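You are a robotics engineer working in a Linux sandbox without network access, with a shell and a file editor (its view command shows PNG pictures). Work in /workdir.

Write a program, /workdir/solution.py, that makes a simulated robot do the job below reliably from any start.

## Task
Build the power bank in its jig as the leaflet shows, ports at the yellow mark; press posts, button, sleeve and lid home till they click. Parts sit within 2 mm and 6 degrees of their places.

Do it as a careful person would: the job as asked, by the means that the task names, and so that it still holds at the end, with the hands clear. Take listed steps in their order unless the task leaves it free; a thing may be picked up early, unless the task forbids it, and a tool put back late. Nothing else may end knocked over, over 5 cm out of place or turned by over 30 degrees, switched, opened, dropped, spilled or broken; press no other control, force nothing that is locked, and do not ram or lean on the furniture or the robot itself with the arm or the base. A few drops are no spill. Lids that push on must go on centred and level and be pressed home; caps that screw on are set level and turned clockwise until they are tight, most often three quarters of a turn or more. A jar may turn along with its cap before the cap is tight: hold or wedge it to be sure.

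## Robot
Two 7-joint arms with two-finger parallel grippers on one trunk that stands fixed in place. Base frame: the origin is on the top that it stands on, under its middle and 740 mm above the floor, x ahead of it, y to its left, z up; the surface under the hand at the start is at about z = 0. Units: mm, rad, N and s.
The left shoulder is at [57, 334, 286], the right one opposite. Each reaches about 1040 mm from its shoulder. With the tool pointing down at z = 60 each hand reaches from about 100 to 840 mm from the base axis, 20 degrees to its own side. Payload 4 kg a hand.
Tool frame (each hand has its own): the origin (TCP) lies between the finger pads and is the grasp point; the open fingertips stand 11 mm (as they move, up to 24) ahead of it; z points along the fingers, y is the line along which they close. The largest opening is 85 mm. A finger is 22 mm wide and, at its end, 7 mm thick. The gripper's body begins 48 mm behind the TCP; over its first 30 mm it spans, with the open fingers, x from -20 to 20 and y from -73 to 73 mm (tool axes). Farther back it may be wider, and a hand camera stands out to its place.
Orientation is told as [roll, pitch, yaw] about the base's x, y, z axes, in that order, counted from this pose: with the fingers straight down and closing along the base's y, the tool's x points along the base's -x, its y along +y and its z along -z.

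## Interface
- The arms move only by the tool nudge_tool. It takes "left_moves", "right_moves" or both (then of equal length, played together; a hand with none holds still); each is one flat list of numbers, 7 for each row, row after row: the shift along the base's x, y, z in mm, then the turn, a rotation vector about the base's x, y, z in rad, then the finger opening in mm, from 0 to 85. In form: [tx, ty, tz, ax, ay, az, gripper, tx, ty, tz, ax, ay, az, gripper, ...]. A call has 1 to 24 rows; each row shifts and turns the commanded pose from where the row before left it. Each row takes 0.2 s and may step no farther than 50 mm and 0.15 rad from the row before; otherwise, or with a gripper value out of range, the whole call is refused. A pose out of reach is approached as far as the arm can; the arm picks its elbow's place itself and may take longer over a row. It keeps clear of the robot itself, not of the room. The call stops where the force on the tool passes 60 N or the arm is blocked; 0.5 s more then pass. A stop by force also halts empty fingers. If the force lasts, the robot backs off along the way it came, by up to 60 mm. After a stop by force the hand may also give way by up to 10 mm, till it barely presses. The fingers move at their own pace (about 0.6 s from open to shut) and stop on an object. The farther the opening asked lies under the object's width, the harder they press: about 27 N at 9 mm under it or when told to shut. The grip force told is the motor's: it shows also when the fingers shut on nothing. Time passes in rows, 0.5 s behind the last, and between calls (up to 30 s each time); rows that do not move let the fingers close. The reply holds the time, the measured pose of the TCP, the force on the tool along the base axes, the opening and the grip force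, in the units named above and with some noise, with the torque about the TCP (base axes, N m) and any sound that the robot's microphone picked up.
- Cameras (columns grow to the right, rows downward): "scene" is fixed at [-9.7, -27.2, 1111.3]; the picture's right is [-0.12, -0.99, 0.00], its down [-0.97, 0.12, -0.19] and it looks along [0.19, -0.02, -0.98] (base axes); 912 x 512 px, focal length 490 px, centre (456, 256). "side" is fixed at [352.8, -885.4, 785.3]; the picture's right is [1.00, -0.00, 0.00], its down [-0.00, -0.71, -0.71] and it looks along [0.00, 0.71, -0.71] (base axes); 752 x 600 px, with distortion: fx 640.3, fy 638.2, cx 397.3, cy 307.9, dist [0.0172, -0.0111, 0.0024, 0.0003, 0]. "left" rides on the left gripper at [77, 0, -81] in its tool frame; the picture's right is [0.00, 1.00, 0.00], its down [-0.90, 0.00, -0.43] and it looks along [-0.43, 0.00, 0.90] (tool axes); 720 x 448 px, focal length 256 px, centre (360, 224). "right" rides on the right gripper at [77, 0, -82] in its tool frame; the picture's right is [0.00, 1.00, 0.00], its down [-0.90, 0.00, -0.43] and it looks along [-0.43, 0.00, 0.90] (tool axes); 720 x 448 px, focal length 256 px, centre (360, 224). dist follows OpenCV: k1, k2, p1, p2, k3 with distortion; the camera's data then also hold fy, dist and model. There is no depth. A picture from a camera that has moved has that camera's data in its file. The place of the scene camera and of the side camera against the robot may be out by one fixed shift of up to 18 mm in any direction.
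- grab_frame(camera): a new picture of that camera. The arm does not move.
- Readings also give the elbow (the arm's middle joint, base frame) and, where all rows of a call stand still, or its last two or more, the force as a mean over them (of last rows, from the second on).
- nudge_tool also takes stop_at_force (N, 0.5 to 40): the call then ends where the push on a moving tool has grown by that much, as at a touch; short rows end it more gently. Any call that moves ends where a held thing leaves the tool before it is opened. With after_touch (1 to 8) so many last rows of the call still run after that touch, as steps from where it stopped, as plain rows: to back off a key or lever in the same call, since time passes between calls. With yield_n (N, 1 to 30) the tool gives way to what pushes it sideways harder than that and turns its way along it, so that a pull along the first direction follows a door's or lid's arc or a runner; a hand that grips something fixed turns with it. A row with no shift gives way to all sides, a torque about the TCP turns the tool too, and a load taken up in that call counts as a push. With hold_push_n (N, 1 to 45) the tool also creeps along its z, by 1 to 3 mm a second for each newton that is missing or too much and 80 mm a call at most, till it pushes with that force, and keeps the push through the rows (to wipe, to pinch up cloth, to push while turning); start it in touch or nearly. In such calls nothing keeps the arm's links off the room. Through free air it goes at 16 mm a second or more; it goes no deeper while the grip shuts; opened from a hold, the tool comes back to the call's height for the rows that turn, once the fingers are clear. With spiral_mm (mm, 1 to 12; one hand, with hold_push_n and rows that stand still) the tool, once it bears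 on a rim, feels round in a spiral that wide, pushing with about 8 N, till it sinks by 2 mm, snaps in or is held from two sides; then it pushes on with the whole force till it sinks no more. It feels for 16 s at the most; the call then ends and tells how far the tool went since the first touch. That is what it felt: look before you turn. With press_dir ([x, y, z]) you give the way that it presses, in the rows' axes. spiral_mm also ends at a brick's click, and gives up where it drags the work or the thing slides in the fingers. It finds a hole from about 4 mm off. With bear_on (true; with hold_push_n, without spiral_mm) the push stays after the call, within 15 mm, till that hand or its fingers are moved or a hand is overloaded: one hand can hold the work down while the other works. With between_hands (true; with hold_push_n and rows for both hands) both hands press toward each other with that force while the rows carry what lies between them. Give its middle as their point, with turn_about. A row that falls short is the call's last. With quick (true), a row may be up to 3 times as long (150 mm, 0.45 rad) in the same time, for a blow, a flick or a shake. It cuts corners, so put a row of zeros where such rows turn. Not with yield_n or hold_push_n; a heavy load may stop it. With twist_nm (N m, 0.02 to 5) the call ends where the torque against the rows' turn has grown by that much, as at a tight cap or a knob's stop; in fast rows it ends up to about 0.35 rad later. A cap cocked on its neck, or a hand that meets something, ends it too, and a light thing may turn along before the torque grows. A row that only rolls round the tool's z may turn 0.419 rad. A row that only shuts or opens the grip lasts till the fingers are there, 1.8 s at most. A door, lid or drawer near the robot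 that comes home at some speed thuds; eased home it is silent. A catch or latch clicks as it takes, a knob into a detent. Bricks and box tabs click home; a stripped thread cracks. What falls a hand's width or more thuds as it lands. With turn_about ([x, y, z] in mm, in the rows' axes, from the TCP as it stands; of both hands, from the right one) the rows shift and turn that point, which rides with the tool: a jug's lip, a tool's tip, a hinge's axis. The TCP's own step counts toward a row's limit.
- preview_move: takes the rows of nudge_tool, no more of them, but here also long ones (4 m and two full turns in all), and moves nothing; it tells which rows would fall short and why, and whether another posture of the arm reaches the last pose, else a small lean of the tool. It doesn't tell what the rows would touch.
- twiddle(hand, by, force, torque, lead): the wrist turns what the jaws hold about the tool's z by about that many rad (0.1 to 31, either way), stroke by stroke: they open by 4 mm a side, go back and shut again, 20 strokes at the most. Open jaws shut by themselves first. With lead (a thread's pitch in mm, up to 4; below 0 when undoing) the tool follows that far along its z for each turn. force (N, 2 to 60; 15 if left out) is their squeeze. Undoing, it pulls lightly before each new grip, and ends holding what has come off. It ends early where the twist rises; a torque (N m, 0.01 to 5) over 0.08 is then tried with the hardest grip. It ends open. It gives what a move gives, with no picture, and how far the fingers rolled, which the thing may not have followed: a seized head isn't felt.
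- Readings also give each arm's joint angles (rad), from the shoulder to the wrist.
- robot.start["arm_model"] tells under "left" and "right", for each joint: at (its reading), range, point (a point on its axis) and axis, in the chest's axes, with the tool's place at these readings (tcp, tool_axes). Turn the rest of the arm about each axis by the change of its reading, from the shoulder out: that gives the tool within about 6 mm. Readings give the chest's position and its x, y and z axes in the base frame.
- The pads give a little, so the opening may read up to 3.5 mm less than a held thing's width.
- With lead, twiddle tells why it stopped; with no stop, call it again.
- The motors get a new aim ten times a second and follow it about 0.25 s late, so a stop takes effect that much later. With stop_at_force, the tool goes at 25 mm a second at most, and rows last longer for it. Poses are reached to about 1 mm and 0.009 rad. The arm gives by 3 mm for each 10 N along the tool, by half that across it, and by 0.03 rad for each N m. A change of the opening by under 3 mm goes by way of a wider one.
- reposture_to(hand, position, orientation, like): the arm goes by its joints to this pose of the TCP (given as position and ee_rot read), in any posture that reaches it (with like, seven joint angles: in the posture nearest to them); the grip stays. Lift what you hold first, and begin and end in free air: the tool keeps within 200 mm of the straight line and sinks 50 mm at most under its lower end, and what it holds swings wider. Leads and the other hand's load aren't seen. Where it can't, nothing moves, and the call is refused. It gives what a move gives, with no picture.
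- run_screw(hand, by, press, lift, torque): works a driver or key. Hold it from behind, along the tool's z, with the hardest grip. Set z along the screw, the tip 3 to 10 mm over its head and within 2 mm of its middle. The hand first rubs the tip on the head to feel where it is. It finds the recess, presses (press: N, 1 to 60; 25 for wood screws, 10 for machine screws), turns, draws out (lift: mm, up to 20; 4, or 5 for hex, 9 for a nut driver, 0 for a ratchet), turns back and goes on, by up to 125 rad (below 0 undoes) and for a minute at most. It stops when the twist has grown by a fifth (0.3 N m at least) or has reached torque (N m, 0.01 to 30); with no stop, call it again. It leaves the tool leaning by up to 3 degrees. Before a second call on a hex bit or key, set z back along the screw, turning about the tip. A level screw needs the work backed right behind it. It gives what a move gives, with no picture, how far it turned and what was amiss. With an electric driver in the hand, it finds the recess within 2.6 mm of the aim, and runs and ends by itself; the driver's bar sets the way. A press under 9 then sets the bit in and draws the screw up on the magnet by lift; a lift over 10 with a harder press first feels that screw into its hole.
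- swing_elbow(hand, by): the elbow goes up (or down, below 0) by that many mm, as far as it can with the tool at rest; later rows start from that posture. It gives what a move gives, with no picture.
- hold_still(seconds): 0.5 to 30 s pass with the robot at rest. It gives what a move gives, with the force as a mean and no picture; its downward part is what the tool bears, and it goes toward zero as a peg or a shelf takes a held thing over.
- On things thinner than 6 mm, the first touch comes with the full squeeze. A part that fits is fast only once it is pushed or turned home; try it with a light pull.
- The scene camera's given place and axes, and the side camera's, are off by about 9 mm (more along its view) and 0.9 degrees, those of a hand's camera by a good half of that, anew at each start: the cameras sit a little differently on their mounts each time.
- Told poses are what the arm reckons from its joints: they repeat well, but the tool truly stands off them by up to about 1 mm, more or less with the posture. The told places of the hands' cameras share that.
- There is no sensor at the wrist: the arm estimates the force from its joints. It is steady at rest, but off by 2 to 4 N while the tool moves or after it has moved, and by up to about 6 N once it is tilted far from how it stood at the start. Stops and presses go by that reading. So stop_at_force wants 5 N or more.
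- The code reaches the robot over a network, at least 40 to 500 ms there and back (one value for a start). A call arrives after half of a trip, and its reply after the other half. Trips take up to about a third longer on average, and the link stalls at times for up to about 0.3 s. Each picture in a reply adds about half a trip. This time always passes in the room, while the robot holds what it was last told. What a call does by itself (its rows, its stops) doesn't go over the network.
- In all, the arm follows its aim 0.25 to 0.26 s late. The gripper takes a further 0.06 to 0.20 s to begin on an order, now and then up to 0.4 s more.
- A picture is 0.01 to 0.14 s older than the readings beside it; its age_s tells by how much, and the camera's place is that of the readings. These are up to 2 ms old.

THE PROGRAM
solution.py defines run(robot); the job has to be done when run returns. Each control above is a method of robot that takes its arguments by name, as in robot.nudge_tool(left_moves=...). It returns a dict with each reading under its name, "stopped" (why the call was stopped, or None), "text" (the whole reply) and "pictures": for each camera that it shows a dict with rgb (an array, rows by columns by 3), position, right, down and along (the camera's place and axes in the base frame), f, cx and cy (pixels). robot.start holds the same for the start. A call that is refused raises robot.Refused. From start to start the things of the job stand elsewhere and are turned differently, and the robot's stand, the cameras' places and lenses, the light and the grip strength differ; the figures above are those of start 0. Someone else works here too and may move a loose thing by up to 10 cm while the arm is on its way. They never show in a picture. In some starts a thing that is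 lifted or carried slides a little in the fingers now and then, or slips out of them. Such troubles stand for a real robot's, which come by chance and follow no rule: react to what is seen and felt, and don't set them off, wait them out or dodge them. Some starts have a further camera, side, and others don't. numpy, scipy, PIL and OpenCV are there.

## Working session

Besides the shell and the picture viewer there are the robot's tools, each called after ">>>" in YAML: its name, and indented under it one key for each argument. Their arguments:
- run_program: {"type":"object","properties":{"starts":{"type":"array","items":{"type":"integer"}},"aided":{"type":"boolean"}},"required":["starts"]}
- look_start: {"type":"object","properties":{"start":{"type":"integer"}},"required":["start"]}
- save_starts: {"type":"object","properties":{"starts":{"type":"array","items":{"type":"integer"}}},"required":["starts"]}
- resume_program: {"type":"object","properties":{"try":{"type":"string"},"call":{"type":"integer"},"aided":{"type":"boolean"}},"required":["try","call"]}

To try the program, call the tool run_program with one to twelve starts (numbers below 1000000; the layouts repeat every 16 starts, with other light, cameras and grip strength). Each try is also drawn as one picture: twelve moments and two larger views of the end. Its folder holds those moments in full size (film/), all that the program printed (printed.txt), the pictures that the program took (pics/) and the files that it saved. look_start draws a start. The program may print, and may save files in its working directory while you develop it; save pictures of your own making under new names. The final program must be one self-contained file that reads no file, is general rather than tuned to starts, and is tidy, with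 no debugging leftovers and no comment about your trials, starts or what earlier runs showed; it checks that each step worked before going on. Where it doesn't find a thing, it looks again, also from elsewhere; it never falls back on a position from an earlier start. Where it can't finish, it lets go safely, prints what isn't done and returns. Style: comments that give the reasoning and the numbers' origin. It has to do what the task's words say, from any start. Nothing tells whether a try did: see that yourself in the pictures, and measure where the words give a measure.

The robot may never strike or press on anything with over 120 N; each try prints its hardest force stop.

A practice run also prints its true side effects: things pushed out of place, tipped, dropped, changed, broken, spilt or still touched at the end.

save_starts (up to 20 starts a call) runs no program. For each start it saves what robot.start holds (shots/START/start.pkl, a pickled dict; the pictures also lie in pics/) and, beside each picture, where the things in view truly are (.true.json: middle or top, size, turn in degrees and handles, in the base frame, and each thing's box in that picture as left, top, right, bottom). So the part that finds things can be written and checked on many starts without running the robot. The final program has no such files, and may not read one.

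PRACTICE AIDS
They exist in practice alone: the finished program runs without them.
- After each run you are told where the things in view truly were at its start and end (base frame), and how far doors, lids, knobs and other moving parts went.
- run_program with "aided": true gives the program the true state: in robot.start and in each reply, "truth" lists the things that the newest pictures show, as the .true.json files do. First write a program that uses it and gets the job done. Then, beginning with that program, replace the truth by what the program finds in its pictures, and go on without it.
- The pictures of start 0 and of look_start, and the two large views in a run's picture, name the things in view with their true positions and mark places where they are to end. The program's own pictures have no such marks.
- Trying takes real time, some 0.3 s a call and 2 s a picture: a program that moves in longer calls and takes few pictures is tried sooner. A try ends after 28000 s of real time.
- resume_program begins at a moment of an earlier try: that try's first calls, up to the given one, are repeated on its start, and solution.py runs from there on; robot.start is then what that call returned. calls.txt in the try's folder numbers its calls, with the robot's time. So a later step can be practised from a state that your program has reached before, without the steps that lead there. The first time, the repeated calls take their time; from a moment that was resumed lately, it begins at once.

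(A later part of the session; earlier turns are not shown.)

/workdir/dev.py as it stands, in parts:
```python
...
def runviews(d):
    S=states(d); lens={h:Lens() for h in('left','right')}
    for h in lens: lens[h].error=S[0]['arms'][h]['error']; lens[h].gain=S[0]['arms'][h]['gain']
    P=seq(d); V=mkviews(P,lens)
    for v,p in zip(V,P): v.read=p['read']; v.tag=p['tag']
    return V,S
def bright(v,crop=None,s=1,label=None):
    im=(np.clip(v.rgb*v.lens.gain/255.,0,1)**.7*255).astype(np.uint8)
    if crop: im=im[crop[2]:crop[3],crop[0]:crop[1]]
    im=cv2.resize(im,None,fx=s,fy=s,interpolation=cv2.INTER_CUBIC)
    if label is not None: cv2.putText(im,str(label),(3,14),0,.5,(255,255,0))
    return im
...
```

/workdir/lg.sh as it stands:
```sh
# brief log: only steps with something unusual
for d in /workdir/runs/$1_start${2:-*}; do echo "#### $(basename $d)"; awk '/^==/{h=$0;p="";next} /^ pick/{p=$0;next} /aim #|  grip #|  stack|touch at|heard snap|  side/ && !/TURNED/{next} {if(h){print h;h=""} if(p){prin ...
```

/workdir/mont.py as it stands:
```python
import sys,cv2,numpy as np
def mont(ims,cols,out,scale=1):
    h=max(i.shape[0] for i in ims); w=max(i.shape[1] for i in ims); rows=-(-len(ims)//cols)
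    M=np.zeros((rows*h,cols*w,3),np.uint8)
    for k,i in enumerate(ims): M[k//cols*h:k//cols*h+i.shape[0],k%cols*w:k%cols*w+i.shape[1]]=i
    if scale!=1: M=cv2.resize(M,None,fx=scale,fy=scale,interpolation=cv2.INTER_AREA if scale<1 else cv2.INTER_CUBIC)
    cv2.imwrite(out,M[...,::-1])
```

>>> run_program:
  starts: [49,51,54,55,57,63,50]
  aided: true

```text
start 49: the program ran to its end; ended at 1058 s after 707 calls; force stops 0; side effects: none; picture: runs/018_start49/film.png
truly, at the start (base frame, mm): case foot middle [244.0, 241.0, 12.0], turned 10.0 degrees; minus rail middle [357.0, 222.0, 17.0], turned -90.0 degrees; deep cell spacer middle [423.0, 222.0, 18.0], turned -90.0 degrees; shallow cell spacer middle [482.0, 228.0, 14.0], turned 89.0 degrees; plus rail middle [291.0, -222.0, 17.0], turned -90.0 degrees; charging board middle [249.0, -426.0, 6.0], turned -176.0 degrees; round cell middle [259.0, 112.0, 42.0], turned 124.0 degrees; round cell middle [322.0, 425.0, 9.0], turned 179.0 degrees; round cell middle [305.0, 131.0, 42.0], turned -81.0 degrees; round cell middle [393.0, -415.0, 34.0], turned 152.0 degrees; round cell middle [607.0, -335.0, 34.0], turned -157.0 degrees; round cell middle [455.0, -96.0, 42.0], turned 171.0 degrees; brass post middle [465.0, 352.0, 53.0], turned -90.0 degrees; brass post middle [465.0, -352.0, 53.0], turned -90.0 degrees; push button middle [219.0, 97.0, 5.0], turned 147.0 degrees; case sleeve middle [402.0, -280.0, 52.0], turned -11.0 degrees
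truly, at the end (base frame, mm): case foot middle [381.0, 0.0, 27.0], turned 90.0 degrees; minus rail middle [381.0, 0.0, 34.0], turned -90.0 degrees; deep cell spacer middle [381.0, 0.0, 46.0], turned -90.0 degrees; shallow cell spacer middle [381.0, 0.0, 97.0], turned 90.0 degrees; plus rail middle [381.0, 0.0, 106.0], turned -90.0 degrees; charging board middle [381.0, 0.0, 114.0], turned -90.0 degrees; round cell middle [381.0, -33.0, 70.0], turned 79.0 degrees; round cell middle [381.0, -54.0, 70.0], turned 167.0 degrees; round cell middle [381.0, -10.0, 70.0], turned -126.0 degrees; round cell middle [380.0, 56.0, 70.0], turned -103.0 degrees; round cell middle [381.0, 12.0, 70.0], turned -67.0 degrees; round cell middle [381.0, 34.0, 70.0], turned -128.0 degrees; brass post middle [381.0, 73.0, 69.0], turned -180.0 degrees; brass post middle [381.0, -73.0, 69.0], turned 0.0 degrees; push button middle [381.0, -48.0, 117.0], turned 164.0 degrees; case sleeve middle [381.0, 0.0, 72.0], turned 90.0 degrees

start 51: the program ran to its end; ended at 1091 s after 675 calls; force stops 0; side effects: none; picture: runs/018_start51/film.png
truly, at the start (base frame, mm): case foot middle [291.0, 222.0, 13.0], turned -90.0 degrees; minus rail middle [357.0, 222.0, 17.0], turned -90.0 degrees; deep cell spacer middle [423.0, 222.0, 18.0], turned -90.0 degrees; shallow cell spacer middle [489.0, 222.0, 14.0], turned -90.0 degrees; plus rail middle [291.0, -222.0, 17.0], turned -90.0 degrees; charging board middle [281.0, -424.0, 6.0], turned -22.0 degrees; round cell middle [205.0, 155.0, 34.0], turned -170.0 degrees; round cell middle [502.0, 75.0, 42.0], turned 176.0 degrees; round cell middle [646.0, 300.0, 34.0], turned 169.0 degrees; round cell middle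 [199.0, -332.0, 34.0], turned 171.0 degrees; round cell middle [424.0, -419.0, 34.0], turned 4.0 degrees; round cell middle [501.0, -364.0, 42.0], turned 83.0 degrees; brass post middle [465.0, 352.0, 53.0], turned -90.0 degrees; brass post middle [465.0, -352.0, 53.0], turned -90.0 degrees; push button middle [318.0, -117.0, 13.0], turned -135.0 degrees; case sleeve middle [185.0, -26.0, 15.0], turned 80.0 degrees
truly, at the end (base frame, mm): case foot middle [381.0, 1.0, 27.0], turned -90.0 degrees; minus rail middle [381.0, 1.0, 34.0], turned -90.0 degrees; deep cell spacer middle [381.0, 1.0, 46.0], turned -90.0 degrees; shallow cell spacer middle [381.0, 1.0, 97.0], turned -90.0 degrees; plus rail middle [381.0, 1.0, 106.0], turned -90.0 degrees; charging board middle [381.0, 1.0, 114.0], turned -90.0 degrees; round cell middle [382.0, -32.0, 70.0], turned -155.0 degrees; round cell middle [381.0, 12.0, 70.0], turned 116.0 degrees; round cell middle [381.0, -10.0, 70.0], turned 79.0 degrees; round cell middle [381.0, -53.0, 70.0], turned 81.0 degrees; round cell middle [382.0, 56.0, 70.0], turned 108.0 degrees; round cell middle [381.0, 34.0, 70.0], turned 172.0 degrees; brass post middle [381.0, 74.0, 69.0], turned -180.0 degrees; brass post middle [381.0, -72.0, 69.0], turned 0.0 degrees; push button middle [381.0, -47.0, 117.0], turned -122.0 degrees; case sleeve middle [381.0, 1.0, 72.0], turned -90.0 degrees

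start 54: the program ran to its end; ended at 1092 s after 661 calls; force stops 0; side effects: work batik was pushed out of place; picture: runs/018_start54/film.png
truly, at the start (base frame, mm): case foot middle [206.0, 202.0, 10.0], turned -1.0 degrees; minus rail middle [357.0, 222.0, 17.0], turned -90.0 degrees; deep cell spacer middle [423.0, 222.0, 18.0], turned -90.0 degrees; shallow cell spacer middle [548.0, 321.0, 11.0], turned 66.0 degrees; plus rail middle [291.0, -222.0, 17.0], turned -90.0 degrees; charging board middle [481.0, -430.0, 6.0], turned 160.0 degrees; round cell middle [191.0, 281.0, 34.0], turned -92.0 degrees; round cell middle [211.0, 66.0, 34.0], turned -155.0 degrees; round cell middle [293.0, 424.0, 9.0], turned 178.0 degrees; round cell middle [159.0, -269.0, 9.0], turned 70.0 degrees; round cell middle [221.0, -314.0, 9.0], turned -91.0 degrees; round cell middle [486.0, -300.0, 42.0], turned 40.0 degrees; brass post middle [465.0, 352.0, 53.0], turned -90.0 degrees; brass post middle [465.0, -352.0, 53.0], turned -90.0 degrees; push button middle [474.0, 105.0, 13.0], turned 31.0 degrees; case sleeve middle [301.0, -37.0, 52.0], turned -85.0 degrees
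truly, at the end (base frame, mm): case foot middle [381.0, 0.0, 27.0], turned 90.0 degrees; minus rail middle [381.0, 0.0, 34.0], turned -90.0 degrees; deep cell spacer middle [381.0, 0.0, 46.0], turned -90.0 degrees; shallow cell spacer middle [548.0, 321.0, 11.0], turned 66.0 degrees; plus rail middle [291.0, -222.0, 17.0], turned -90.0 degrees; charging board middle [481.0, -430.0, 6.0], turned 160.0 degrees; round cell middle [382.0, 11.0, 70.0], turned 13.0 degrees; round cell middle [381.0, 33.0, 70.0], turned -143.0 degrees; round cell middle [380.0, 180.0, 42.0], turned 7.0 degrees; round cell middle [381.0, -32.0, 70.0], turned 24.0 degrees; round cell middle [381.0, -11.0, 70.0], turned -79.0 degrees; round cell middle [381.0, 55.0, 70.0], turned 129.0 degrees; brass post middle [381.0, 73.0, 69.0], turned 180.0 degrees; brass post middle [381.0, -73.0, 69.0], turned -10.0 degrees; push button middle [474.0, 105.0, 13.0], turned 31.0 degrees; case sleeve middle [301.0, -37.0, 52.0], turned -85.0 degrees

start 55: the program ran to its end; ended at 1015 s after 659 calls; force stops 0; side effects: none; picture: runs/018_start55/film.png
truly, at the start (base frame, mm): case foot middle [191.0, 222.0, 13.0], turned -90.0 degrees; minus rail middle [257.0, 222.0, 17.0], turned -90.0 degrees; deep cell spacer middle [323.0, 222.0, 18.0], turned -90.0 degrees; shallow cell spacer middle [389.0, 222.0, 14.0], turned -90.0 degrees; plus rail middle [191.0, -222.0, 17.0], turned -90.0 degrees; charging board middle [133.0, -57.0, 11.0], turned -70.0 degrees; round cell middle [464.0, 279.0, 9.0], turned 87.0 degrees; round cell middle [73.0, 222.0, 34.0], turned -9.0 degrees; round cell middle [123.0, 427.0, 9.0], turned -180.0 degrees; round cell middle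 [549.0, -304.0, 34.0], turned -60.0 degrees; round cell middle [252.0, -146.0, 42.0], turned -49.0 degrees; round cell middle [300.0, -159.0, 42.0], turned 91.0 degrees; brass post middle [365.0, 352.0, 53.0], turned -90.0 degrees; brass post middle [365.0, -352.0, 53.0], turned -90.0 degrees; push button middle [305.0, -201.0, 13.0], turned -20.0 degrees; case sleeve middle [390.0, -182.0, 52.0], turned -96.0 degrees
truly, at the end (base frame, mm): case foot middle [280.0, 1.0, 27.0], turned -90.0 degrees; minus rail middle [280.0, 0.0, 34.0], turned -90.0 degrees; deep cell spacer middle [281.0, 1.0, 46.0], turned -90.0 degrees; shallow cell spacer middle [281.0, 1.0, 97.0], turned -90.0 degrees; plus rail middle [281.0, 1.0, 106.0], turned -90.0 degrees; charging board middle [281.0, 1.0, 114.0], turned -90.0 degrees; round cell middle [281.0, -32.0, 70.0], turned -132.0 degrees; round cell middle [281.0, -10.0, 70.0], turned -10.0 degrees; round cell middle [281.0, -53.0, 70.0], turned -124.0 degrees; round cell middle [281.0, 56.0, 70.0], turned 30.0 degrees; round cell middle [281.0, 12.0, 70.0], turned -79.0 degrees; round cell middle [281.0, 34.0, 70.0], turned 150.0 degrees; brass post middle [280.0, 74.0, 69.0], turned -180.0 degrees; brass post middle [280.0, -72.0, 69.0], turned 0.0 degrees; push button middle [281.0, -47.0, 117.0], turned -56.0 degrees; case sleeve middle [280.0, 1.0, 72.0], turned -90.0 degrees

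start 57: the program ran to its end; ended at 467 s after 185 calls; force stops 0; side effects: bank foot is still touched; picture: runs/018_start57/film.png
truly, at the start (base frame, mm): case foot middle [638.0, 319.0, 5.0], turned -66.0 degrees; minus rail middle [357.0, 222.0, 17.0], turned -90.0 degrees; deep cell spacer middle [466.0, 57.0, 18.0], turned 85.0 degrees; shallow cell spacer middle [177.0, 207.0, 6.0], turned 94.0 degrees; plus rail middle [291.0, -222.0, 17.0], turned -90.0 degrees; charging board middle [234.0, -24.0, 12.0], turned -126.0 degrees; round cell middle [496.0, 301.0, 42.0], turned -114.0 degrees; round cell middle [299.0, 152.0, 42.0], turned -135.0 degrees; round cell middle [307.0, 432.0, 10.0], turned -178.0 degrees; round cell middle [589.0, -331.0, 34.0], turned 125.0 degrees; round cell middle [385.0, -446.0, 34.0], turned -13.0 degrees; round cell middle [209.0, -154.0, 34.0], turned -149.0 degrees; brass post middle [465.0, 352.0, 53.0], turned -90.0 degrees; brass post middle [465.0, -352.0, 53.0], turned -90.0 degrees; push button middle [488.0, -104.0, 13.0], turned -178.0 degrees; case sleeve middle [489.0, -222.0, 52.0], turned -90.0 degrees
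truly, at the end (base frame, mm): case foot middle [638.0, 319.0, 141.0], turned -66.0 degrees; minus rail middle [357.0, 222.0, 17.0], turned -90.0 degrees; deep cell spacer middle [466.0, 57.0, 18.0], turned 85.0 degrees; shallow cell spacer middle [177.0, 207.0, 6.0], turned 94.0 degrees; plus rail middle [291.0, -222.0, 17.0], turned -90.0 degrees; charging board middle [234.0, -24.0, 12.0], turned -126.0 degrees; round cell middle [496.0, 301.0, 42.0], turned -114.0 degrees; round cell middle [299.0, 152.0, 42.0], turned -135.0 degrees; round cell middle [307.0, 432.0, 10.0], turned -178.0 degrees; round cell middle [589.0, -331.0, 34.0], turned 125.0 degrees; round cell middle [385.0, -446.0, 34.0], turned -13.0 degrees; round cell middle [209.0, -154.0, 34.0], turned -149.0 degrees; brass post middle [465.0, 352.0, 53.0], turned -90.0 degrees; brass post middle [465.0, -352.0, 53.0], turned -90.0 degrees; case sleeve middle [489.0, -222.0, 52.0], turned -90.0 degrees; case lid middle [423.0, -222.0, 13.0], turned -90.0 degrees

start 63: the program ran to its end; ended at 1070 s after 694 calls; force stops 0; side effects: none; picture: runs/018_start63/film.png
truly, at the start (base frame, mm): case foot middle [250.0, 76.0, 13.0], turned 33.0 degrees; minus rail middle [357.0, 222.0, 17.0], turned -90.0 degrees; deep cell spacer middle [423.0, 222.0, 18.0], turned -90.0 degrees; shallow cell spacer middle [489.0, 222.0, 14.0], turned -90.0 degrees; plus rail middle [291.0, -222.0, 17.0], turned -90.0 degrees; charging board middle [401.0, -231.0, 18.0], turned 37.0 degrees; round cell middle [221.0, 278.0, 34.0], turned 52.0 degrees; round cell middle [241.0, 339.0, 34.0], turned -38.0 degrees; round cell middle [352.0, 422.0, 9.0], turned 2.0 degrees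; round cell middle [196.0, -397.0, 34.0], turned 142.0 degrees; round cell middle [233.0, -190.0, 34.0], turned 101.0 degrees; round cell middle [624.0, -348.0, 34.0], turned -168.0 degrees; brass post middle [465.0, 352.0, 53.0], turned -90.0 degrees; brass post middle [465.0, -352.0, 53.0], turned -90.0 degrees; push button middle [549.0, 309.0, 5.0], turned -121.0 degrees; case sleeve middle [244.0, -71.0, 51.0], turned -148.0 degrees
truly, at the end (base frame, mm): case foot middle [381.0, 0.0, 27.0], turned 90.0 degrees; minus rail middle [381.0, 0.0, 34.0], turned -90.0 degrees; deep cell spacer middle [381.0, 0.0, 46.0], turned -90.0 degrees; shallow cell spacer middle [381.0, 0.0, 97.0], turned -90.0 degrees; plus rail middle [381.0, 0.0, 106.0], turned -90.0 degrees; charging board middle [381.0, 0.0, 114.0], turned -90.0 degrees; round cell middle [381.0, -12.0, 70.0], turned 157.0 degrees; round cell middle [382.0, 11.0, 70.0], turned 53.0 degrees; round cell middle [382.0, -55.0, 70.0], turned -149.0 degrees; round cell middle [382.0, -34.0, 70.0], turned 81.0 degrees; round cell middle [381.0, 33.0, 70.0], turned 82.0 degrees; round cell middle [382.0, 55.0, 70.0], turned -78.0 degrees; brass post middle [381.0, 73.0, 69.0], turned 180.0 degrees; brass post middle [381.0, -73.0, 69.0], turned 0.0 degrees; push button middle [381.0, -48.0, 117.0], turned 146.0 degrees; case sleeve middle [381.0, 0.0, 72.0], turned -90.0 degrees

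start 50: the program ran to its end; ended at 945 s after 666 calls; force stops 0; side effects: none; picture: runs/018_start50/film.png
truly, at the start (base frame, mm): case foot middle [241.0, 272.0, 13.0], turned -90.0 degrees; minus rail middle [307.0, 272.0, 17.0], turned -90.0 degrees; deep cell spacer middle [454.0, 458.0, 12.0], turned -177.0 degrees; shallow cell spacer middle [439.0, 272.0, 14.0], turned -90.0 degrees; plus rail middle [241.0, -172.0, 17.0], turned -90.0 degrees; charging board middle [183.0, -81.0, 11.0], turned -100.0 degrees; round cell middle [224.0, 427.0, 42.0], turned 125.0 degrees; round cell middle [172.0, 234.0, 34.0], turned -70.0 degrees; round cell middle [207.0, 385.0, 42.0], turned 120.0 degrees; round cell middle [411.0, -361.0, 34.0], turned -171.0 degrees; round cell middle [333.0, -111.0, 42.0], turned 58.0 degrees; round cell middle [449.0, -261.0, 42.0], turned -173.0 degrees; brass post middle [415.0, 402.0, 53.0], turned -90.0 degrees; brass post middle [415.0, -302.0, 53.0], turned -90.0 degrees; push button middle [224.0, 111.0, 13.0], turned 72.0 degrees; case sleeve middle [454.0, -43.0, 52.0], turned 96.0 degrees
truly, at the end (base frame, mm): case foot middle [330.0, 51.0, 27.0], turned -90.0 degrees; minus rail middle [330.0, 50.0, 34.0], turned -90.0 degrees; deep cell spacer middle [331.0, 50.0, 46.0], turned -90.0 degrees; shallow cell spacer middle [331.0, 50.0, 97.0], turned -90.0 degrees; plus rail middle [331.0, 51.0, 106.0], turned -90.0 degrees; charging board middle [331.0, 51.0, 114.0], turned -90.0 degrees; round cell middle [331.0, 39.0, 70.0], turned 7.0 degrees; round cell middle [331.0, -5.0, 70.0], turned 61.0 degrees; round cell middle [331.0, 17.0, 70.0], turned 15.0 degrees; round cell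 middle [331.0, 83.0, 70.0], turned -81.0 degrees; round cell middle [331.0, 105.0, 70.0], turned 103.0 degrees; round cell middle [331.0, 62.0, 70.0], turned -100.0 degrees; brass post middle [330.0, 124.0, 69.0], turned 164.0 degrees; brass post middle [330.0, -22.0, 69.0], turned 0.0 degrees; push button middle [331.0, 3.0, 117.0], turned 85.0 degrees; case sleeve middle [330.0, 51.0, 72.0], turned 90.0 degrees
```

```bash
cd /workdir; sh lg.sh 018
```

```text
#### 018_start49
  search 54s, effort 0, missing {'sleeve': 1}
survey 17 of 17 [380.46  -0.17  22.01] pics 52 []
== minus rail 0  t=402 call=212 pic=75
 pick left [357 221  17] c3.7 g0.0 o14 q0.89
  PRESS call 248
== cell 55  t=717 call=452 pic=129
 pick left [322 425   9] c7.9 g1.8 o14 q0.74
 handover [242 168 233] [-0.48 -0.79 -0.37] call 467
== plus rail 0  t=831 call=532 pic=149
 pick left [ 291 -222   17] c3.4 g0.0 o14 q0.83
  PRESS call 567
== sleeve 0  t=950 call=638 pic=175
 pick right [ 399 -290   50] c2.1 g0.0 o13 q0.58
   !heard pop
== lid 0  t=997 call=672 pic=183
 pick left [ 148 -156    4] c3.4 g0.0 o14 q0.65
>> The power bank is built.
end t=1058 real=1555 cpu=199
#### 018_start50
  side deep spacer [205 167] up -0.0 TURNED
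survey 17 of 17 [330.    50.56  22.  ] pics 26 []
== foot 0  t=116 call=56 pic=26
 pick right [241 271  13] c5.7 g1.0 o14 q0.89
  PRESS call 93
== deep spacer 0  t=333 call=198 pic=59
 pick left [454 457  11] c4.8 g1.5 o14 q0.60
 handover [ 299 -128  240] [-0.01 -0.71 -0.71] call 214
== plus rail 0  t=703 call=474 pic=123
 pick left [ 240 -172   17] c3.0 g0.0 o14 q0.88
  MISS at 89.8 (aim 85.5) truth 331 50 z97-102 y-90 t0
  MISS at 91.8 (aim 85.5) truth 331 50 z98-103 y-90 t0
== board 0  t=754 call=526 pic=138
 pick left [182 -80  10] c2.4 g0.0 o14 q0.57
  GRIP #142 [0.3 0.2 -2.5|-3 41 4] q0.51 w6.8 searched [ 0.5 -0.  -2. ]
  GRIP #143 [-0.5 -0.4 2.8|8 -47 -2] q0.63 w6.8  [-0.2 -0.2  0.5]
== lid 0  t=870 call=623 pic=162
 pick left [  40 -189    5] c4.3 g1.0 o14 q0.64
>> The power bank is built.
end t=944 real=1330 cpu=100
#### 018_start51
survey 17 of 17 [379.12   0.45  22.  ] pics 26 []
== minus rail 0  t=299 call=157 pic=49
 pick left [356 222  17] c3.7 g0.0 o14 q0.89
  PRESS call 199
== plus rail 0  t=784 call=476 pic=119
 pick left [ 290 -221   17] c3.4 g0.0 o14 q0.74
  PRESS call 512
== sleeve 0  t=935 call=584 pic=145
 pick left [184 -24  15] c2.8 g0.0 o14 q0.48
  GRIP #147 [-1.4 -0.9 4.5|35 10 7] q0.62 w2.3 searched [0.2 0.2 1.5]
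 handover [344 189 200] [-0.31 -0.93 -0.22] call 600
== lid 0  t=1033 call=641 pic=157
 pick right [ 437 -205   13] c2.3 g0.0 o14 q0.87
>> The power bank is built.
end t=1091 real=1462 cpu=109
#### 018_start54
  search 48s, effort 0, missing {'cell': 1}
survey 17 of 17 [378.74  -0.11  22.01] pics 52 []
== foot 0  t=249 call=112 pic=52
 pick right [205 202   9] c4.7 g0.8 o14 q0.90
  GRIP #55 [0.3 -0.6 3.6|3 61 -1] q0.73 w29.9 searched [-0.3 -1.3  0.1]
== cell 11  t=630 call=380 pic=114
 pick right [ 219 -313    9] c6.2 g2.8 o13 q0.72
 handover [ 326 -170  245] [-0.25  0.62 -0.75] call 395
== cell 33  t=719 call=429 pic=125
 pick right [ 157 -268    9] c7.4 g2.8 o14 q0.63
 handover [ 326 -170  245] [-0.25  0.62 -0.75] call 444
== cell 55  t=806 call=479 pic=136
 pick right [293 424   7] c18.4 g2.8 o14 q0.65
   !stop nudge_tool stopped in row 3 (right hand): the held thing left the tool; the commanded pose is now the measured one
>> cell: the right hand did not get there (stopped in row 3 (right hand): the held thing left the tool; the commanded pose is now the measured one)
  recover call 495 pic 138 [([247, 403, 94], 0.0)]
  on stack None
  found cell [261 425   9] [-0. -1. -0.] q0.62 truth 261 425 z-25--1 y178 t90
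  search 2s, effort 1, missing {}
 pick right [261 425   9] c10.2 g2.8 o14 q0.62
 handover [ 326 -170  245] [-0.25  0.62 -0.74] call 526
  GRIP #150 [1.8 -0.0 2.8|1 30 0] q0.71 w17.9  [-0.4 -0.1  0.2]
>> cell: what is in the jig does not look as it was built
  recover call 552 pic 153 [([381, -54, 208], 17.9)]
>> cell: what is in the jig does not look as it was built
  recover call 560 pic 157 [([381, -54, 208], 17.9)]
>> cell: what is in the jig does not look as it was built
  recover call 568 pic 161 [([381, -55, 208], 17.9)]
 SET DOWN call 568
 pick left [380 180  41] c2.1 g0.0 o14 q0.72
>> cell: what is in the jig does not look as it was built
  recover call 595 pic 167 [([381, -54, 196], 17.9)]
>> cell: what is in the jig does not look as it was built
  recover call 603 pic 171 [([380, -54, 197], 17.9)]
>> cell: what is in the jig does not look as it was built
  recover call 611 pic 175 [([380, -55, 197], 17.9)]
 SET DOWN call 611
 pick left [380 180  41] c2.1 g0.0 o14 q0.76
>> cell: what is in the jig does not look as it was built
  recover call 638 pic 181 [([380, -54, 196], 17.9)]
>> cell: what is in the jig does not look as it was built
  recover call 646 pic 185 [([380, -54, 197], 17.9)]
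>> cell: what is in the jig does not look as it was built
 SET DOWN call 654
>> Not fitted: cell, shallow spacer, plus rail, board, button, sleeve, lid
end t=1091 real=1929 cpu=163
#### 018_start55
survey 17 of 17 [279.58   0.52  22.  ] pics 26 []
== cell 33  t=557 call=347 pic=95
 pick left [464 279  10] c4.3 g0.8 o14 q0.79
 handover [ 319 -113  238] [ 0.35 -0.25 -0.9 ] call 361
== cell 55  t=631 call=397 pic=106
 pick left [122 427   8] c21.6 g2.0 o14 q0.72
 handover [ 323 -120  235] [ 0.35 -0.25 -0.9 ] call 413
== lid 0  t=957 call=625 pic=159
 pick right [ 375 -453    4] c2.6 g0.0 o14 q0.80
>> The power bank is built.
end t=1015 real=1409 cpu=96
#### 018_start57
  search 61s, effort 0, missing {'board': 1}
  search 227s, effort 1, missing {'board': 1}
survey 17 of 17 [379.58   1.24  21.99] pics 78 [('board', [233, -22, 11], 0.44)]
== foot 0  t=407 call=168 pic=78
 pick left [637 318   4] c3.0 g0.0 o14 q0.69
>> foot: no free way for the left hand
  recover call 183 pic 81 [([637, 318, 159], 30.0)]
>> foot: no free way for the left hand
  recover call 184 pic 82 [([637, 318, 159], 30.0)]
>> foot: no free way for the left hand
  recover call 185 pic 83 [([637, 318, 159], 30.0)]
 SET DOWN call 185
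>> foot: no free way for the left hand
  recover call 185 pic 83 [([637, 318, 159], 30.0)]
 SET DOWN call 185
>> foot: no free way for the left hand
  recover call 185 pic 83 [([637, 318, 159], 30.0)]
 SET DOWN call 185
>> foot: no free way for the left hand
  recover call 185 pic 83 [([637, 318, 159], 30.0)]
 SET DOWN call 185
>> foot: no free way for the left hand
  recover call 185 pic 83 [([637, 318, 159], 30.0)]
 SET DOWN call 185
>> foot: no free way for the left hand
  recover call 185 pic 83 [([637, 318, 159], 30.0)]
 SET DOWN call 185
>> foot: no free way for the left hand
  recover call 185 pic 83 [([637, 318, 159], 30.0)]
 SET DOWN call 185
>> foot: no free way for the left hand
 SET DOWN call 185
>> no free way for the left hand
>> Not fitted: foot, post, post, minus rail, deep spacer, cell, cell, cell, cell, cell, cell, shallow spacer, plus rail, board, button, sleeve, lid
end t=466 real=1031 cpu=542
#### 018_start63
survey 17 of 17 [379.83  -0.46  21.99] pics 26 []
== foot 0  t=118 call=56 pic=26
 pick right [250  76  12] c3.2 g0.0 o14 q0.88
  PRESS call 90
== minus rail 0  t=294 call=158 pic=50
 pick left [356 222  17] c3.7 g0.0 o14 q0.89
  PRESS call 194
== cell 55  t=639 call=399 pic=104
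 pick left [351 422   9] c12.3 g2.8 o14 q0.68
 handover [ 243 -109  236] [-0.44 -0.86 -0.26] call 415
== shallow spacer 0  t=730 call=456 pic=115
 pick left [488 222  14] c2.3 g0.0 o14 q0.83
   !stop nudge_tool stopped in row 3 (left hand): the held thing left the tool; the commanded pose is now the measured one
>> shallow spacer: the left hand did not get there (stopped in row 3 (left hand): the held thing left the tool; the commanded pose is now the measured one)
  recover call 470 pic 117 [([490, 221, 87], 0.0)]
  on stack None
  found shallow spacer [488 222  13] [0. 0. 1.] q0.84 truth 489 222 z-14--2 y-90 t0
  search 2s, effort 1, missing {}
== plus rail 0  t=821 call=517 pic=131
 pick left [ 290 -222   17] c3.4 g0.0 o14 q0.76
  PRESS call 550
== lid 0  t=1012 call=656 pic=165
 pick right [ 565 -330    4] c2.3 g0.0 o14 q0.79
>> The power bank is built.
end t=1069 real=1467 cpu=117
```

```bash
cd /workdir && grep -A22 '== sleeve' runs/018_start49/log.txt | cut -c1-150; grep -h heard runs/01[678]*/log.txt | sort | uniq -c; grep -h '^==\|stack' runs/018_start54/log.txt | tail -22 | cut -c1-100; for s in 49 50 51 55 63; do echo $s $(grep -h '  stack' runs/018_start$s/log.txt | sed 's/.*q0.//'); done
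```

```text
== sleeve 0  t=950 call=638 pic=175
 pick right [ 399 -290   50] c2.1 g0.0 o13 q0.58
  aim #175 [0.3 0.8 -0.6|10 3 0] q0.58 truth 402 -280 z-14-74 y-11 t0
  aim #176 [0.2 -0.2 0.0|-1 -2 0] q0.58 truth 402 -280 z-14-74 y-11 t0
  grip #177 [1.1 -0.4 -0.6|-1 6 2] q0.65 w30.0  [ 1.4 -0.   5.1]
  grip #178 [-1.1 0.1 0.5|0 -10 0] q0.63 w30.0  [0.2 0.4 5.6]
  grip #179 [-0.0 0.0 -0.0|0 0 0] q0.62 w30.0  [ 0.4 -0.1  5.7]
  grip #180 [-0.0 0.0 0.1|0 0 -1] q0.62 w30.0  [ 0.  -0.3  5.6]
  stack [0.9 0.7 -0.6|0 0 2] q0.47
  grip #181 [1.0 0.1 -0.7|0 13 2] q0.61 w30.0  [1.  0.  5.2]
  stack [0.9 0.7 -0.6|0 0 2] q0.47
  grip #182 [0.0 -0.0 0.0|0 0 0] q0.59 w30.0  [0.1 0.5 4.6]
   !heard snap
  touch at 2.6 (aim -19.0) truth 381 0 z88-179 y90 t1
   !heard pop
== lid 0  t=997 call=672 pic=183
 pick left [ 148 -156    4] c3.4 g0.0 o14 q0.65
  aim #183 [-1.0 0.1 0.2|10 20 -1] q0.99 
  aim #184 [-0.2 -0.2 0.2|0 8 0] q0.96 
  side lid [  -8  446 -203  446 -526  446   -8  446] up 1.0 
  grip #185 [0.1 0.2 0.1|0 0 0] q0.86 w30.0  
  grip #186 [-0.1 -0.2 0.1|0 -1 3] q0.76 w30.0  
  grip #187 [-0.1 -0.3 0.0|1 0 -4] q0.78 w30.0  
      1    !heard pop
     64    !heard snap
      3    !heard thud
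  stack [1.5 0.2 0.3|1 0 -1] q0.77
  stack [1.5 0.2 0.3|1 0 -1] q0.77
== deep spacer 0  t=456 call=245 pic=84
  stack [1.8 0.3 -0.2|0 0 -1] q0.74
  stack [1.8 0.3 -0.2|0 0 -1] q0.74
== cell -55  t=504 call=286 pic=93
  stack [1.1 -0.2 -0.4|0 -1 0] q0.67
  stack [1.0 -0.3 -0.1|-1 -1 0] q0.68
== cell -33  t=547 call=317 pic=100
  stack [1.0 0.2 0.1|1 0 0] q0.68
  stack [1.0 0.2 0.2|1 0 -2] q0.65
== cell -11  t=584 call=348 pic=107
  stack [2.1 0.5 0.2|0 0 -2] q0.71
  stack [2.1 0.5 0.4|0 0 -2] q0.70
== cell 11  t=630 call=380 pic=114
  stack [2.3 0.6 0.2|0 0 -3] q0.76
  stack [2.3 0.4 0.4|0 0 -1] q0.76
== cell 33  t=719 call=429 pic=125
  stack [2.3 0.6 -0.0|0 -1 -2] q0.73
  stack [2.3 0.4 0.1|0 0 -3] q0.73
== cell 55  t=806 call=479 pic=136
  on stack None
49 65 65 82 82 80 81 77 77 72 72 69 69 70 67 72 70 75 74 73 70 71 69 74 74 68 68 58 58 57 56 47 47 75 75
50 76 72 82 80 79 79 70 70 70 70 68 69 70 68 69 68 68 66 68 66 66 63 71 71 66 66 66 66 64 64 51 51 62 62 80 81
51 52 51 82 81 63 64 71 72 70 71 57 57 53 51 74 72 73 72 52 51 50 50 71 70 71 71 57 57 45 45 60 60 68 68
55 72 67 84 84 78 78 70 70 69 69 70 69 70 66 77 77 71 70 70 67 67 63 74 74 65 63 61 60 54 54 69 69 69 69
63 59 54 83 83 72 70 71 71 73 73 57 56 76 73 69 66 69 66 57 57 60 57 71 71 67 67 64 64 54 54 57 57 78 78
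```

```bash
cd /workdir && python - <<'EOF'
from dev import *
V,S=runviews('018_start54')
mont([bright(V[i],None,.72,i) for i in (136,137,138,143,144,151)],3,'/tmp/a.png')
EOF
```

```text
(no output)
```

View /tmp/a.png

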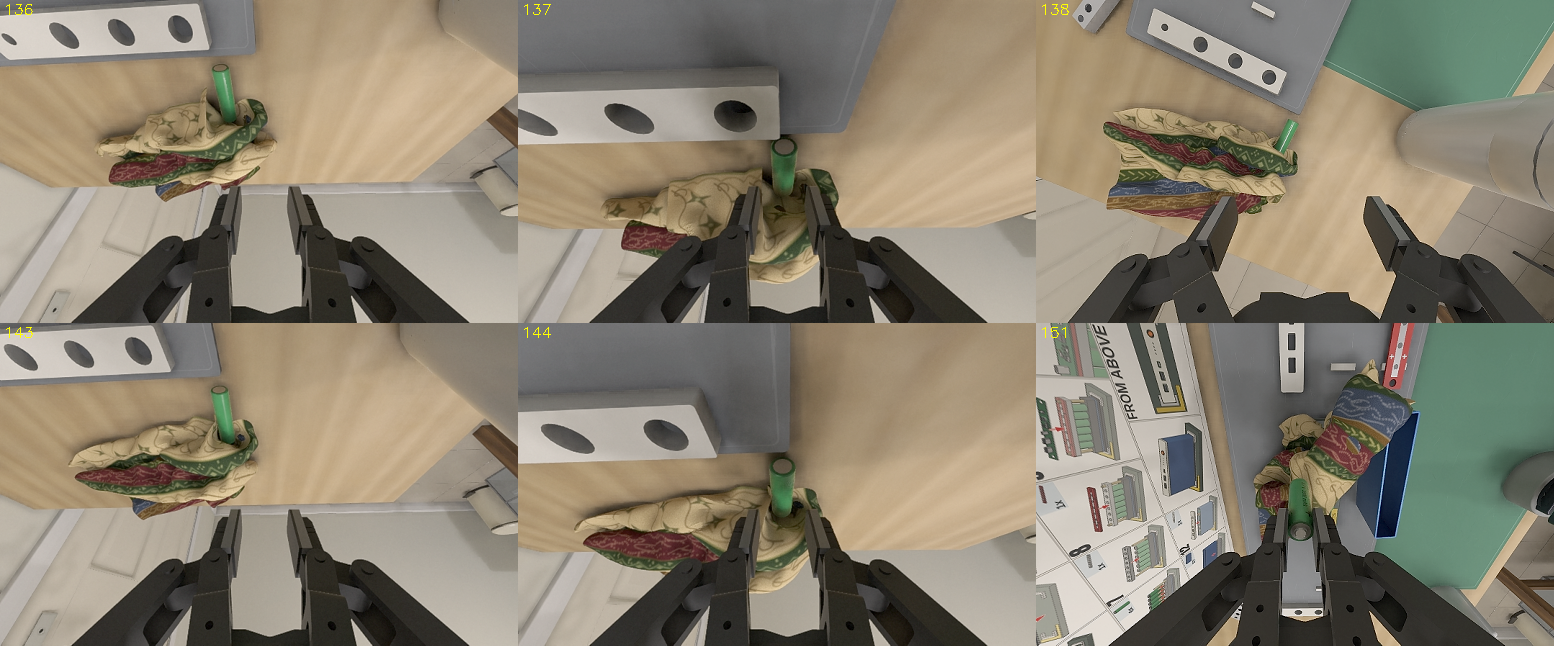

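```bash
cd /workdir && python - <<'EOF'
from dev import *
V,S=runviews('018_start54')
mont([bright(V[i],None,.72,i) for i in (145,146,147,148,149,150)],3,'/tmp/a.png')
EOF
grep -A32 '== cell 55' runs/018_start54/log.txt | cut -c1-130; sed -n '486,497p;516,527p' runs/018_start54/calls.txt | cut -c1-220
```

```text
== cell 55  t=806 call=479 pic=136
 pick right [293 424   7] c18.4 g2.8 o14 q0.65
  aim #136 [0.5 1.1 -2.4|51 -2 12] q0.68 truth 293 424 z-26-0 y178 t90
  aim #137 [-0.6 -1.0 2.2|2 0 -6] q0.61 truth 293 424 z-26-0 y178 t90
  side cell [-31   0] up 0.0 
  sidestep [-45.   0.   0.]
   !stop nudge_tool stopped in row 3 (right hand): the held thing left the tool; the commanded pose is now the measured one
>> cell: the right hand did not get there (stopped in row 3 (right hand): the held thing left the tool; the commanded pose is now 
  recover call 495 pic 138 [([247, 403, 94], 0.0)]
  on stack None
  side cell [0 0] up -0.0 
  found cell [261 425   9] [-0. -1. -0.] q0.62 truth 261 425 z-25--1 y178 t90
  search 2s, effort 1, missing {}
 pick right [261 425   9] c10.2 g2.8 o14 q0.62
  aim #143 [-1.1 -0.3 -1.0|16 0 -3] q0.69 truth 261 425 z-25--1 y178 t90
  aim #144 [0.2 -0.1 0.2|-12 0 8] q0.67 truth 261 425 z-25--1 y178 t90
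  side cell [-28   0] up 0.0 
  grip #145 [-0.0 -0.2 -0.2|-8 3 0] q0.81 w17.9  [0.5 0.2 0.1]
 handover [ 326 -170  245] [-0.25  0.62 -0.74] call 526
  grip #146 [0.1 -0.0 -0.0|-3 0 0] q0.80 w17.9  [ 0.5  0.5 -0.3]
  aim #147 [0.1 -0.8 -0.8|12 -2 -9] q0.81 truth 325 -146 z196-222 y-154 t85
  aim #148 [-1.4 0.6 0.3|-6 3 -21] q0.79 truth 325 -146 z196-222 y-154 t85
  side cell [ 0 50] up 0.1 
  grip #149 [-0.2 -0.2 -0.3|5 -2 0] q0.77 w17.9  [-0.1 -0.4  0.6]
  GRIP #150 [1.8 -0.0 2.8|1 30 0] q0.71 w17.9  [-0.4 -0.1  0.2]
  grip #151 [0.2 -0.1 0.0|1 3 0] q0.74 w17.9  [-0.5 -0.4  1.3]
  grip #152 [0.1 0.1 -0.1|-2 0 0] q0.73 w17.9  [-1.3 -0.4  0.8]
>> cell: what is in the jig does not look as it was built
  recover call 552 pic 153 [([381, -54, 208], 17.9)]
  grip #153 [0.1 0.2 -0.0|-2 1 0] q0.73 w17.9  [-1.2 -0.3  0.8]
  grip #154 [0.0 0.1 -0.1|-1 0 0] q0.72 w17.9  [-1.2  0.3  0.9]
  grip #155 [-0.0 -0.0 0.0|0 0 0] q0.72 w17.9  [-0.7  0.9  0.3]
  grip #156 [-0.1 -0.4 -0.1|4 -2 0] q0.72 w17.9  [-1.5 -0.2  0.5]
486 830.8 s nudge_tool
487 830.9 s grab_frame
488 831.9 s nudge_tool
489 833.9 s nudge_tool
490 834.9 s nudge_tool
491 836.1 s nudge_tool
492 837.2 s nudge_tool
493 838.2 s nudge_tool
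494 840.0 s nudge_tool
495 841.1 s nudge_tool
496 843.1 s nudge_tool
497 844.3 s nudge_tool
516 911.0 s nudge_tool
517 912.8 s nudge_tool
518 912.9 s grab_frame
519 913.8 s nudge_tool
520 915.8 s nudge_tool
521 916.8 s nudge_tool
522 918.2 s nudge_tool
523 919.4 s nudge_tool
524 920.5 s nudge_tool
525 922.0 s nudge_tool
526 922.1 s grab_frame
527 927.4 s reposture_to
```

View /tmp/a.png

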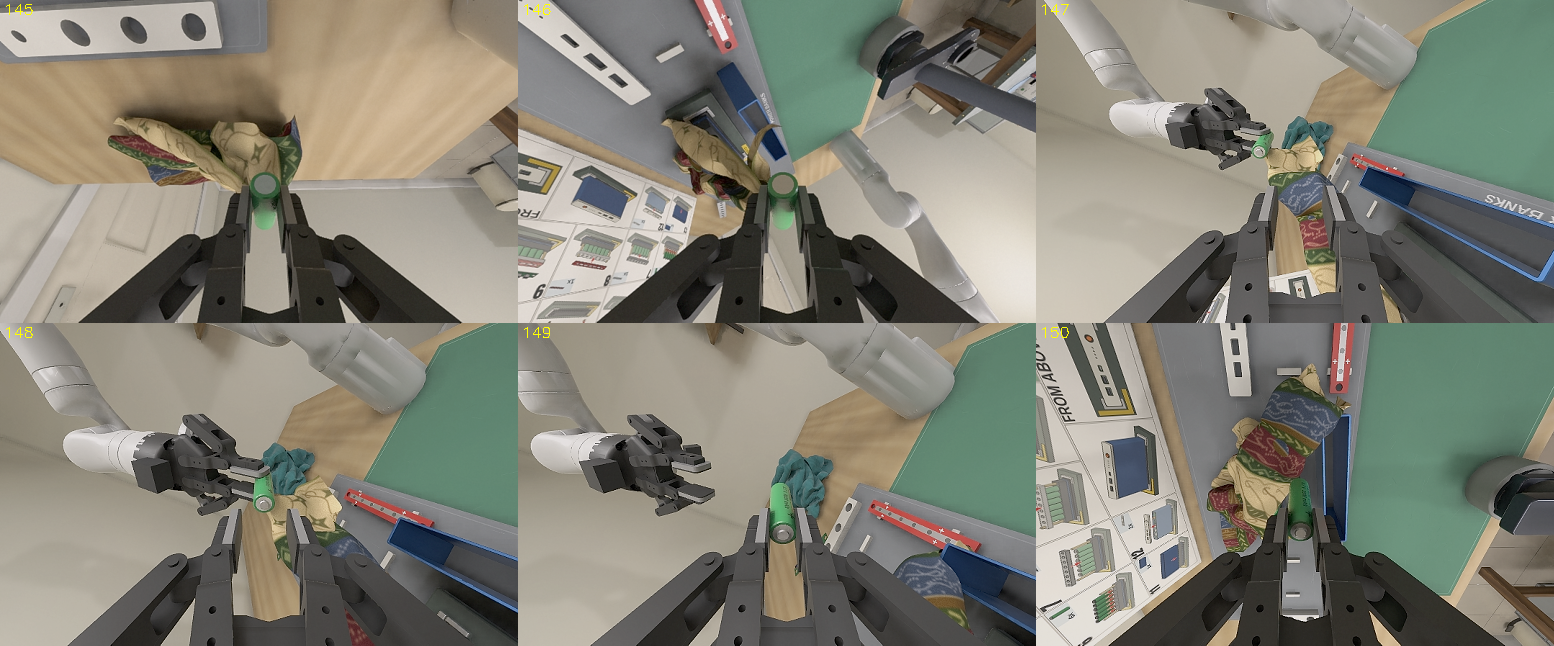

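```bash
cd /workdir && tail -12 runs/018_start49/log.txt | cut -c1-150; ls runs/018_start49 runs/018_start49/film; sed -n '664,675p' runs/018_start49/calls.txt; cat runs/018_start49/printed.txt | head -5; for r in runs/01[678]*; do echo $(basename $r) $(awk '/^==/{k=$2} /touch at/&&(k=="sleeve"||k=="lid"||k=="post"||k=="button"){printf "%s %s ",k,$3} /heard/{printf "<%s> ",$2}' $r/log.txt); done
```

```text
  grip #185 [0.1 0.2 0.1|0 0 0] q0.86 w30.0  
  grip #186 [-0.1 -0.2 0.1|0 -1 3] q0.76 w30.0  
  grip #187 [-0.1 -0.3 0.0|1 0 -4] q0.78 w30.0  
  grip #188 [-0.0 -0.1 -0.1|0 0 0] q0.84 w30.0  
  stack [0.2 -0.3 0.4|0 0 1] q0.75
  grip #189 [-0.1 0.0 -0.1|0 0 0] q0.83 w30.0  
  stack [0.2 -0.3 0.4|0 0 1] q0.75
  grip #190 [0.2 -0.0 -0.2|0 0 0] q0.82 w30.0  
   !heard snap
  touch at 90.8 (aim 64.5) 
>> The power bank is built.
end t=1058 real=1555 cpu=199
runs/018_start49:
calls.txt
film
film.png
log.txt
pics
pics.seq
printed.txt
solution.py
state.seq

runs/018_start49/film:
00_0s.png
01_26s.png
02_78s.png
03_143s.png
04_182s.png
05_238s.png
06_362s.png
07_446s.png
08_550s.png
09_676s.png
10_933s.png
11_1058s.png
664 982.7 s nudge_tool
665 983.9 s nudge_tool
666 985.6 s nudge_tool
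667 985.7 s grab_frame
668 991.4 s nudge_tool
669 994.4 s nudge_tool
670 995.4 s nudge_tool
671 996.5 s nudge_tool
672 997.3 s nudge_tool
673 1002.5 s reposture_to
674 1008.3 s reposture_to
675 1014.0 s reposture_to
016_start11 <snap> post 1.6 <snap> post 2.3
016_start13 <snap> post 1.2 <snap> post 1.1 <snap> button 89.5 sleeve 6.8 <snap> lid 90.6 <snap>
016_start4 <snap> post 1.8 <snap> post 1.9 button 93.6 <snap> <snap> sleeve 5.4 lid 90.0 <snap>
017_start11 <snap> post 1.9 <snap> post 2.4 button 91.4 button 91.3 button 91.1 <snap> <snap> sleeve 6.8 <snap>
017_start33 <snap> post 0.8 <snap> post 1.8 <thud>
017_start34 <snap> post 1.0 <snap> post 0.1 button 94.2 button 92.4 button 92.3 <snap> <snap> sleeve 6.8 lid 90.7 <snap> lid 89.6
017_start35 post 4.3 post 4.2 post 5.1 post 4.8 post 0.6 post 0.3
017_start37 <snap> post 0.8 <snap> post 1.8 button 91.8 button 91.5 button 91.5 <snap> <snap> sleeve 5.8 lid 91.3 <snap> lid 90.1
017_start38 <snap> post 0.9 <snap> post 0.9 <thud>
017_start39 post -3.6 post -3.9 <snap> post 1.0 post 3.3 post 2.2
017_start40 <snap> post 1.7 <snap> post 1.5 <thud> button 91.0 button 90.8 button 90.7 <snap> <snap> sleeve 5.9 lid 91.1 <snap> lid 90.2
018_start49 <snap> post 2.6 <snap> post 1.6 <snap> <snap> sleeve 2.6 <pop> <snap> lid 90.8
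018_start50 <snap> post 1.0 <snap> post 1.8 <snap> <snap> sleeve 6.8 lid 90.4 lid 90.6 <snap> lid 88.7
018_start51 <snap> post 1.4 <snap> post 1.1 <snap> <snap> sleeve 7.2 lid 91.6 <snap> lid 90.2
018_start54 <snap> post 1.6 <snap> post 0.8
018_start55 <snap> post 2.0 <snap> post 0.8 <snap> <snap> sleeve 7.1 lid 91.0 <snap> lid 89.7
018_start57
018_start63 <snap> post 1.7 <snap> post 1.6 <snap> <snap> sleeve 5.9 lid 91.2 lid 91.2 <snap> lid 90.0
```

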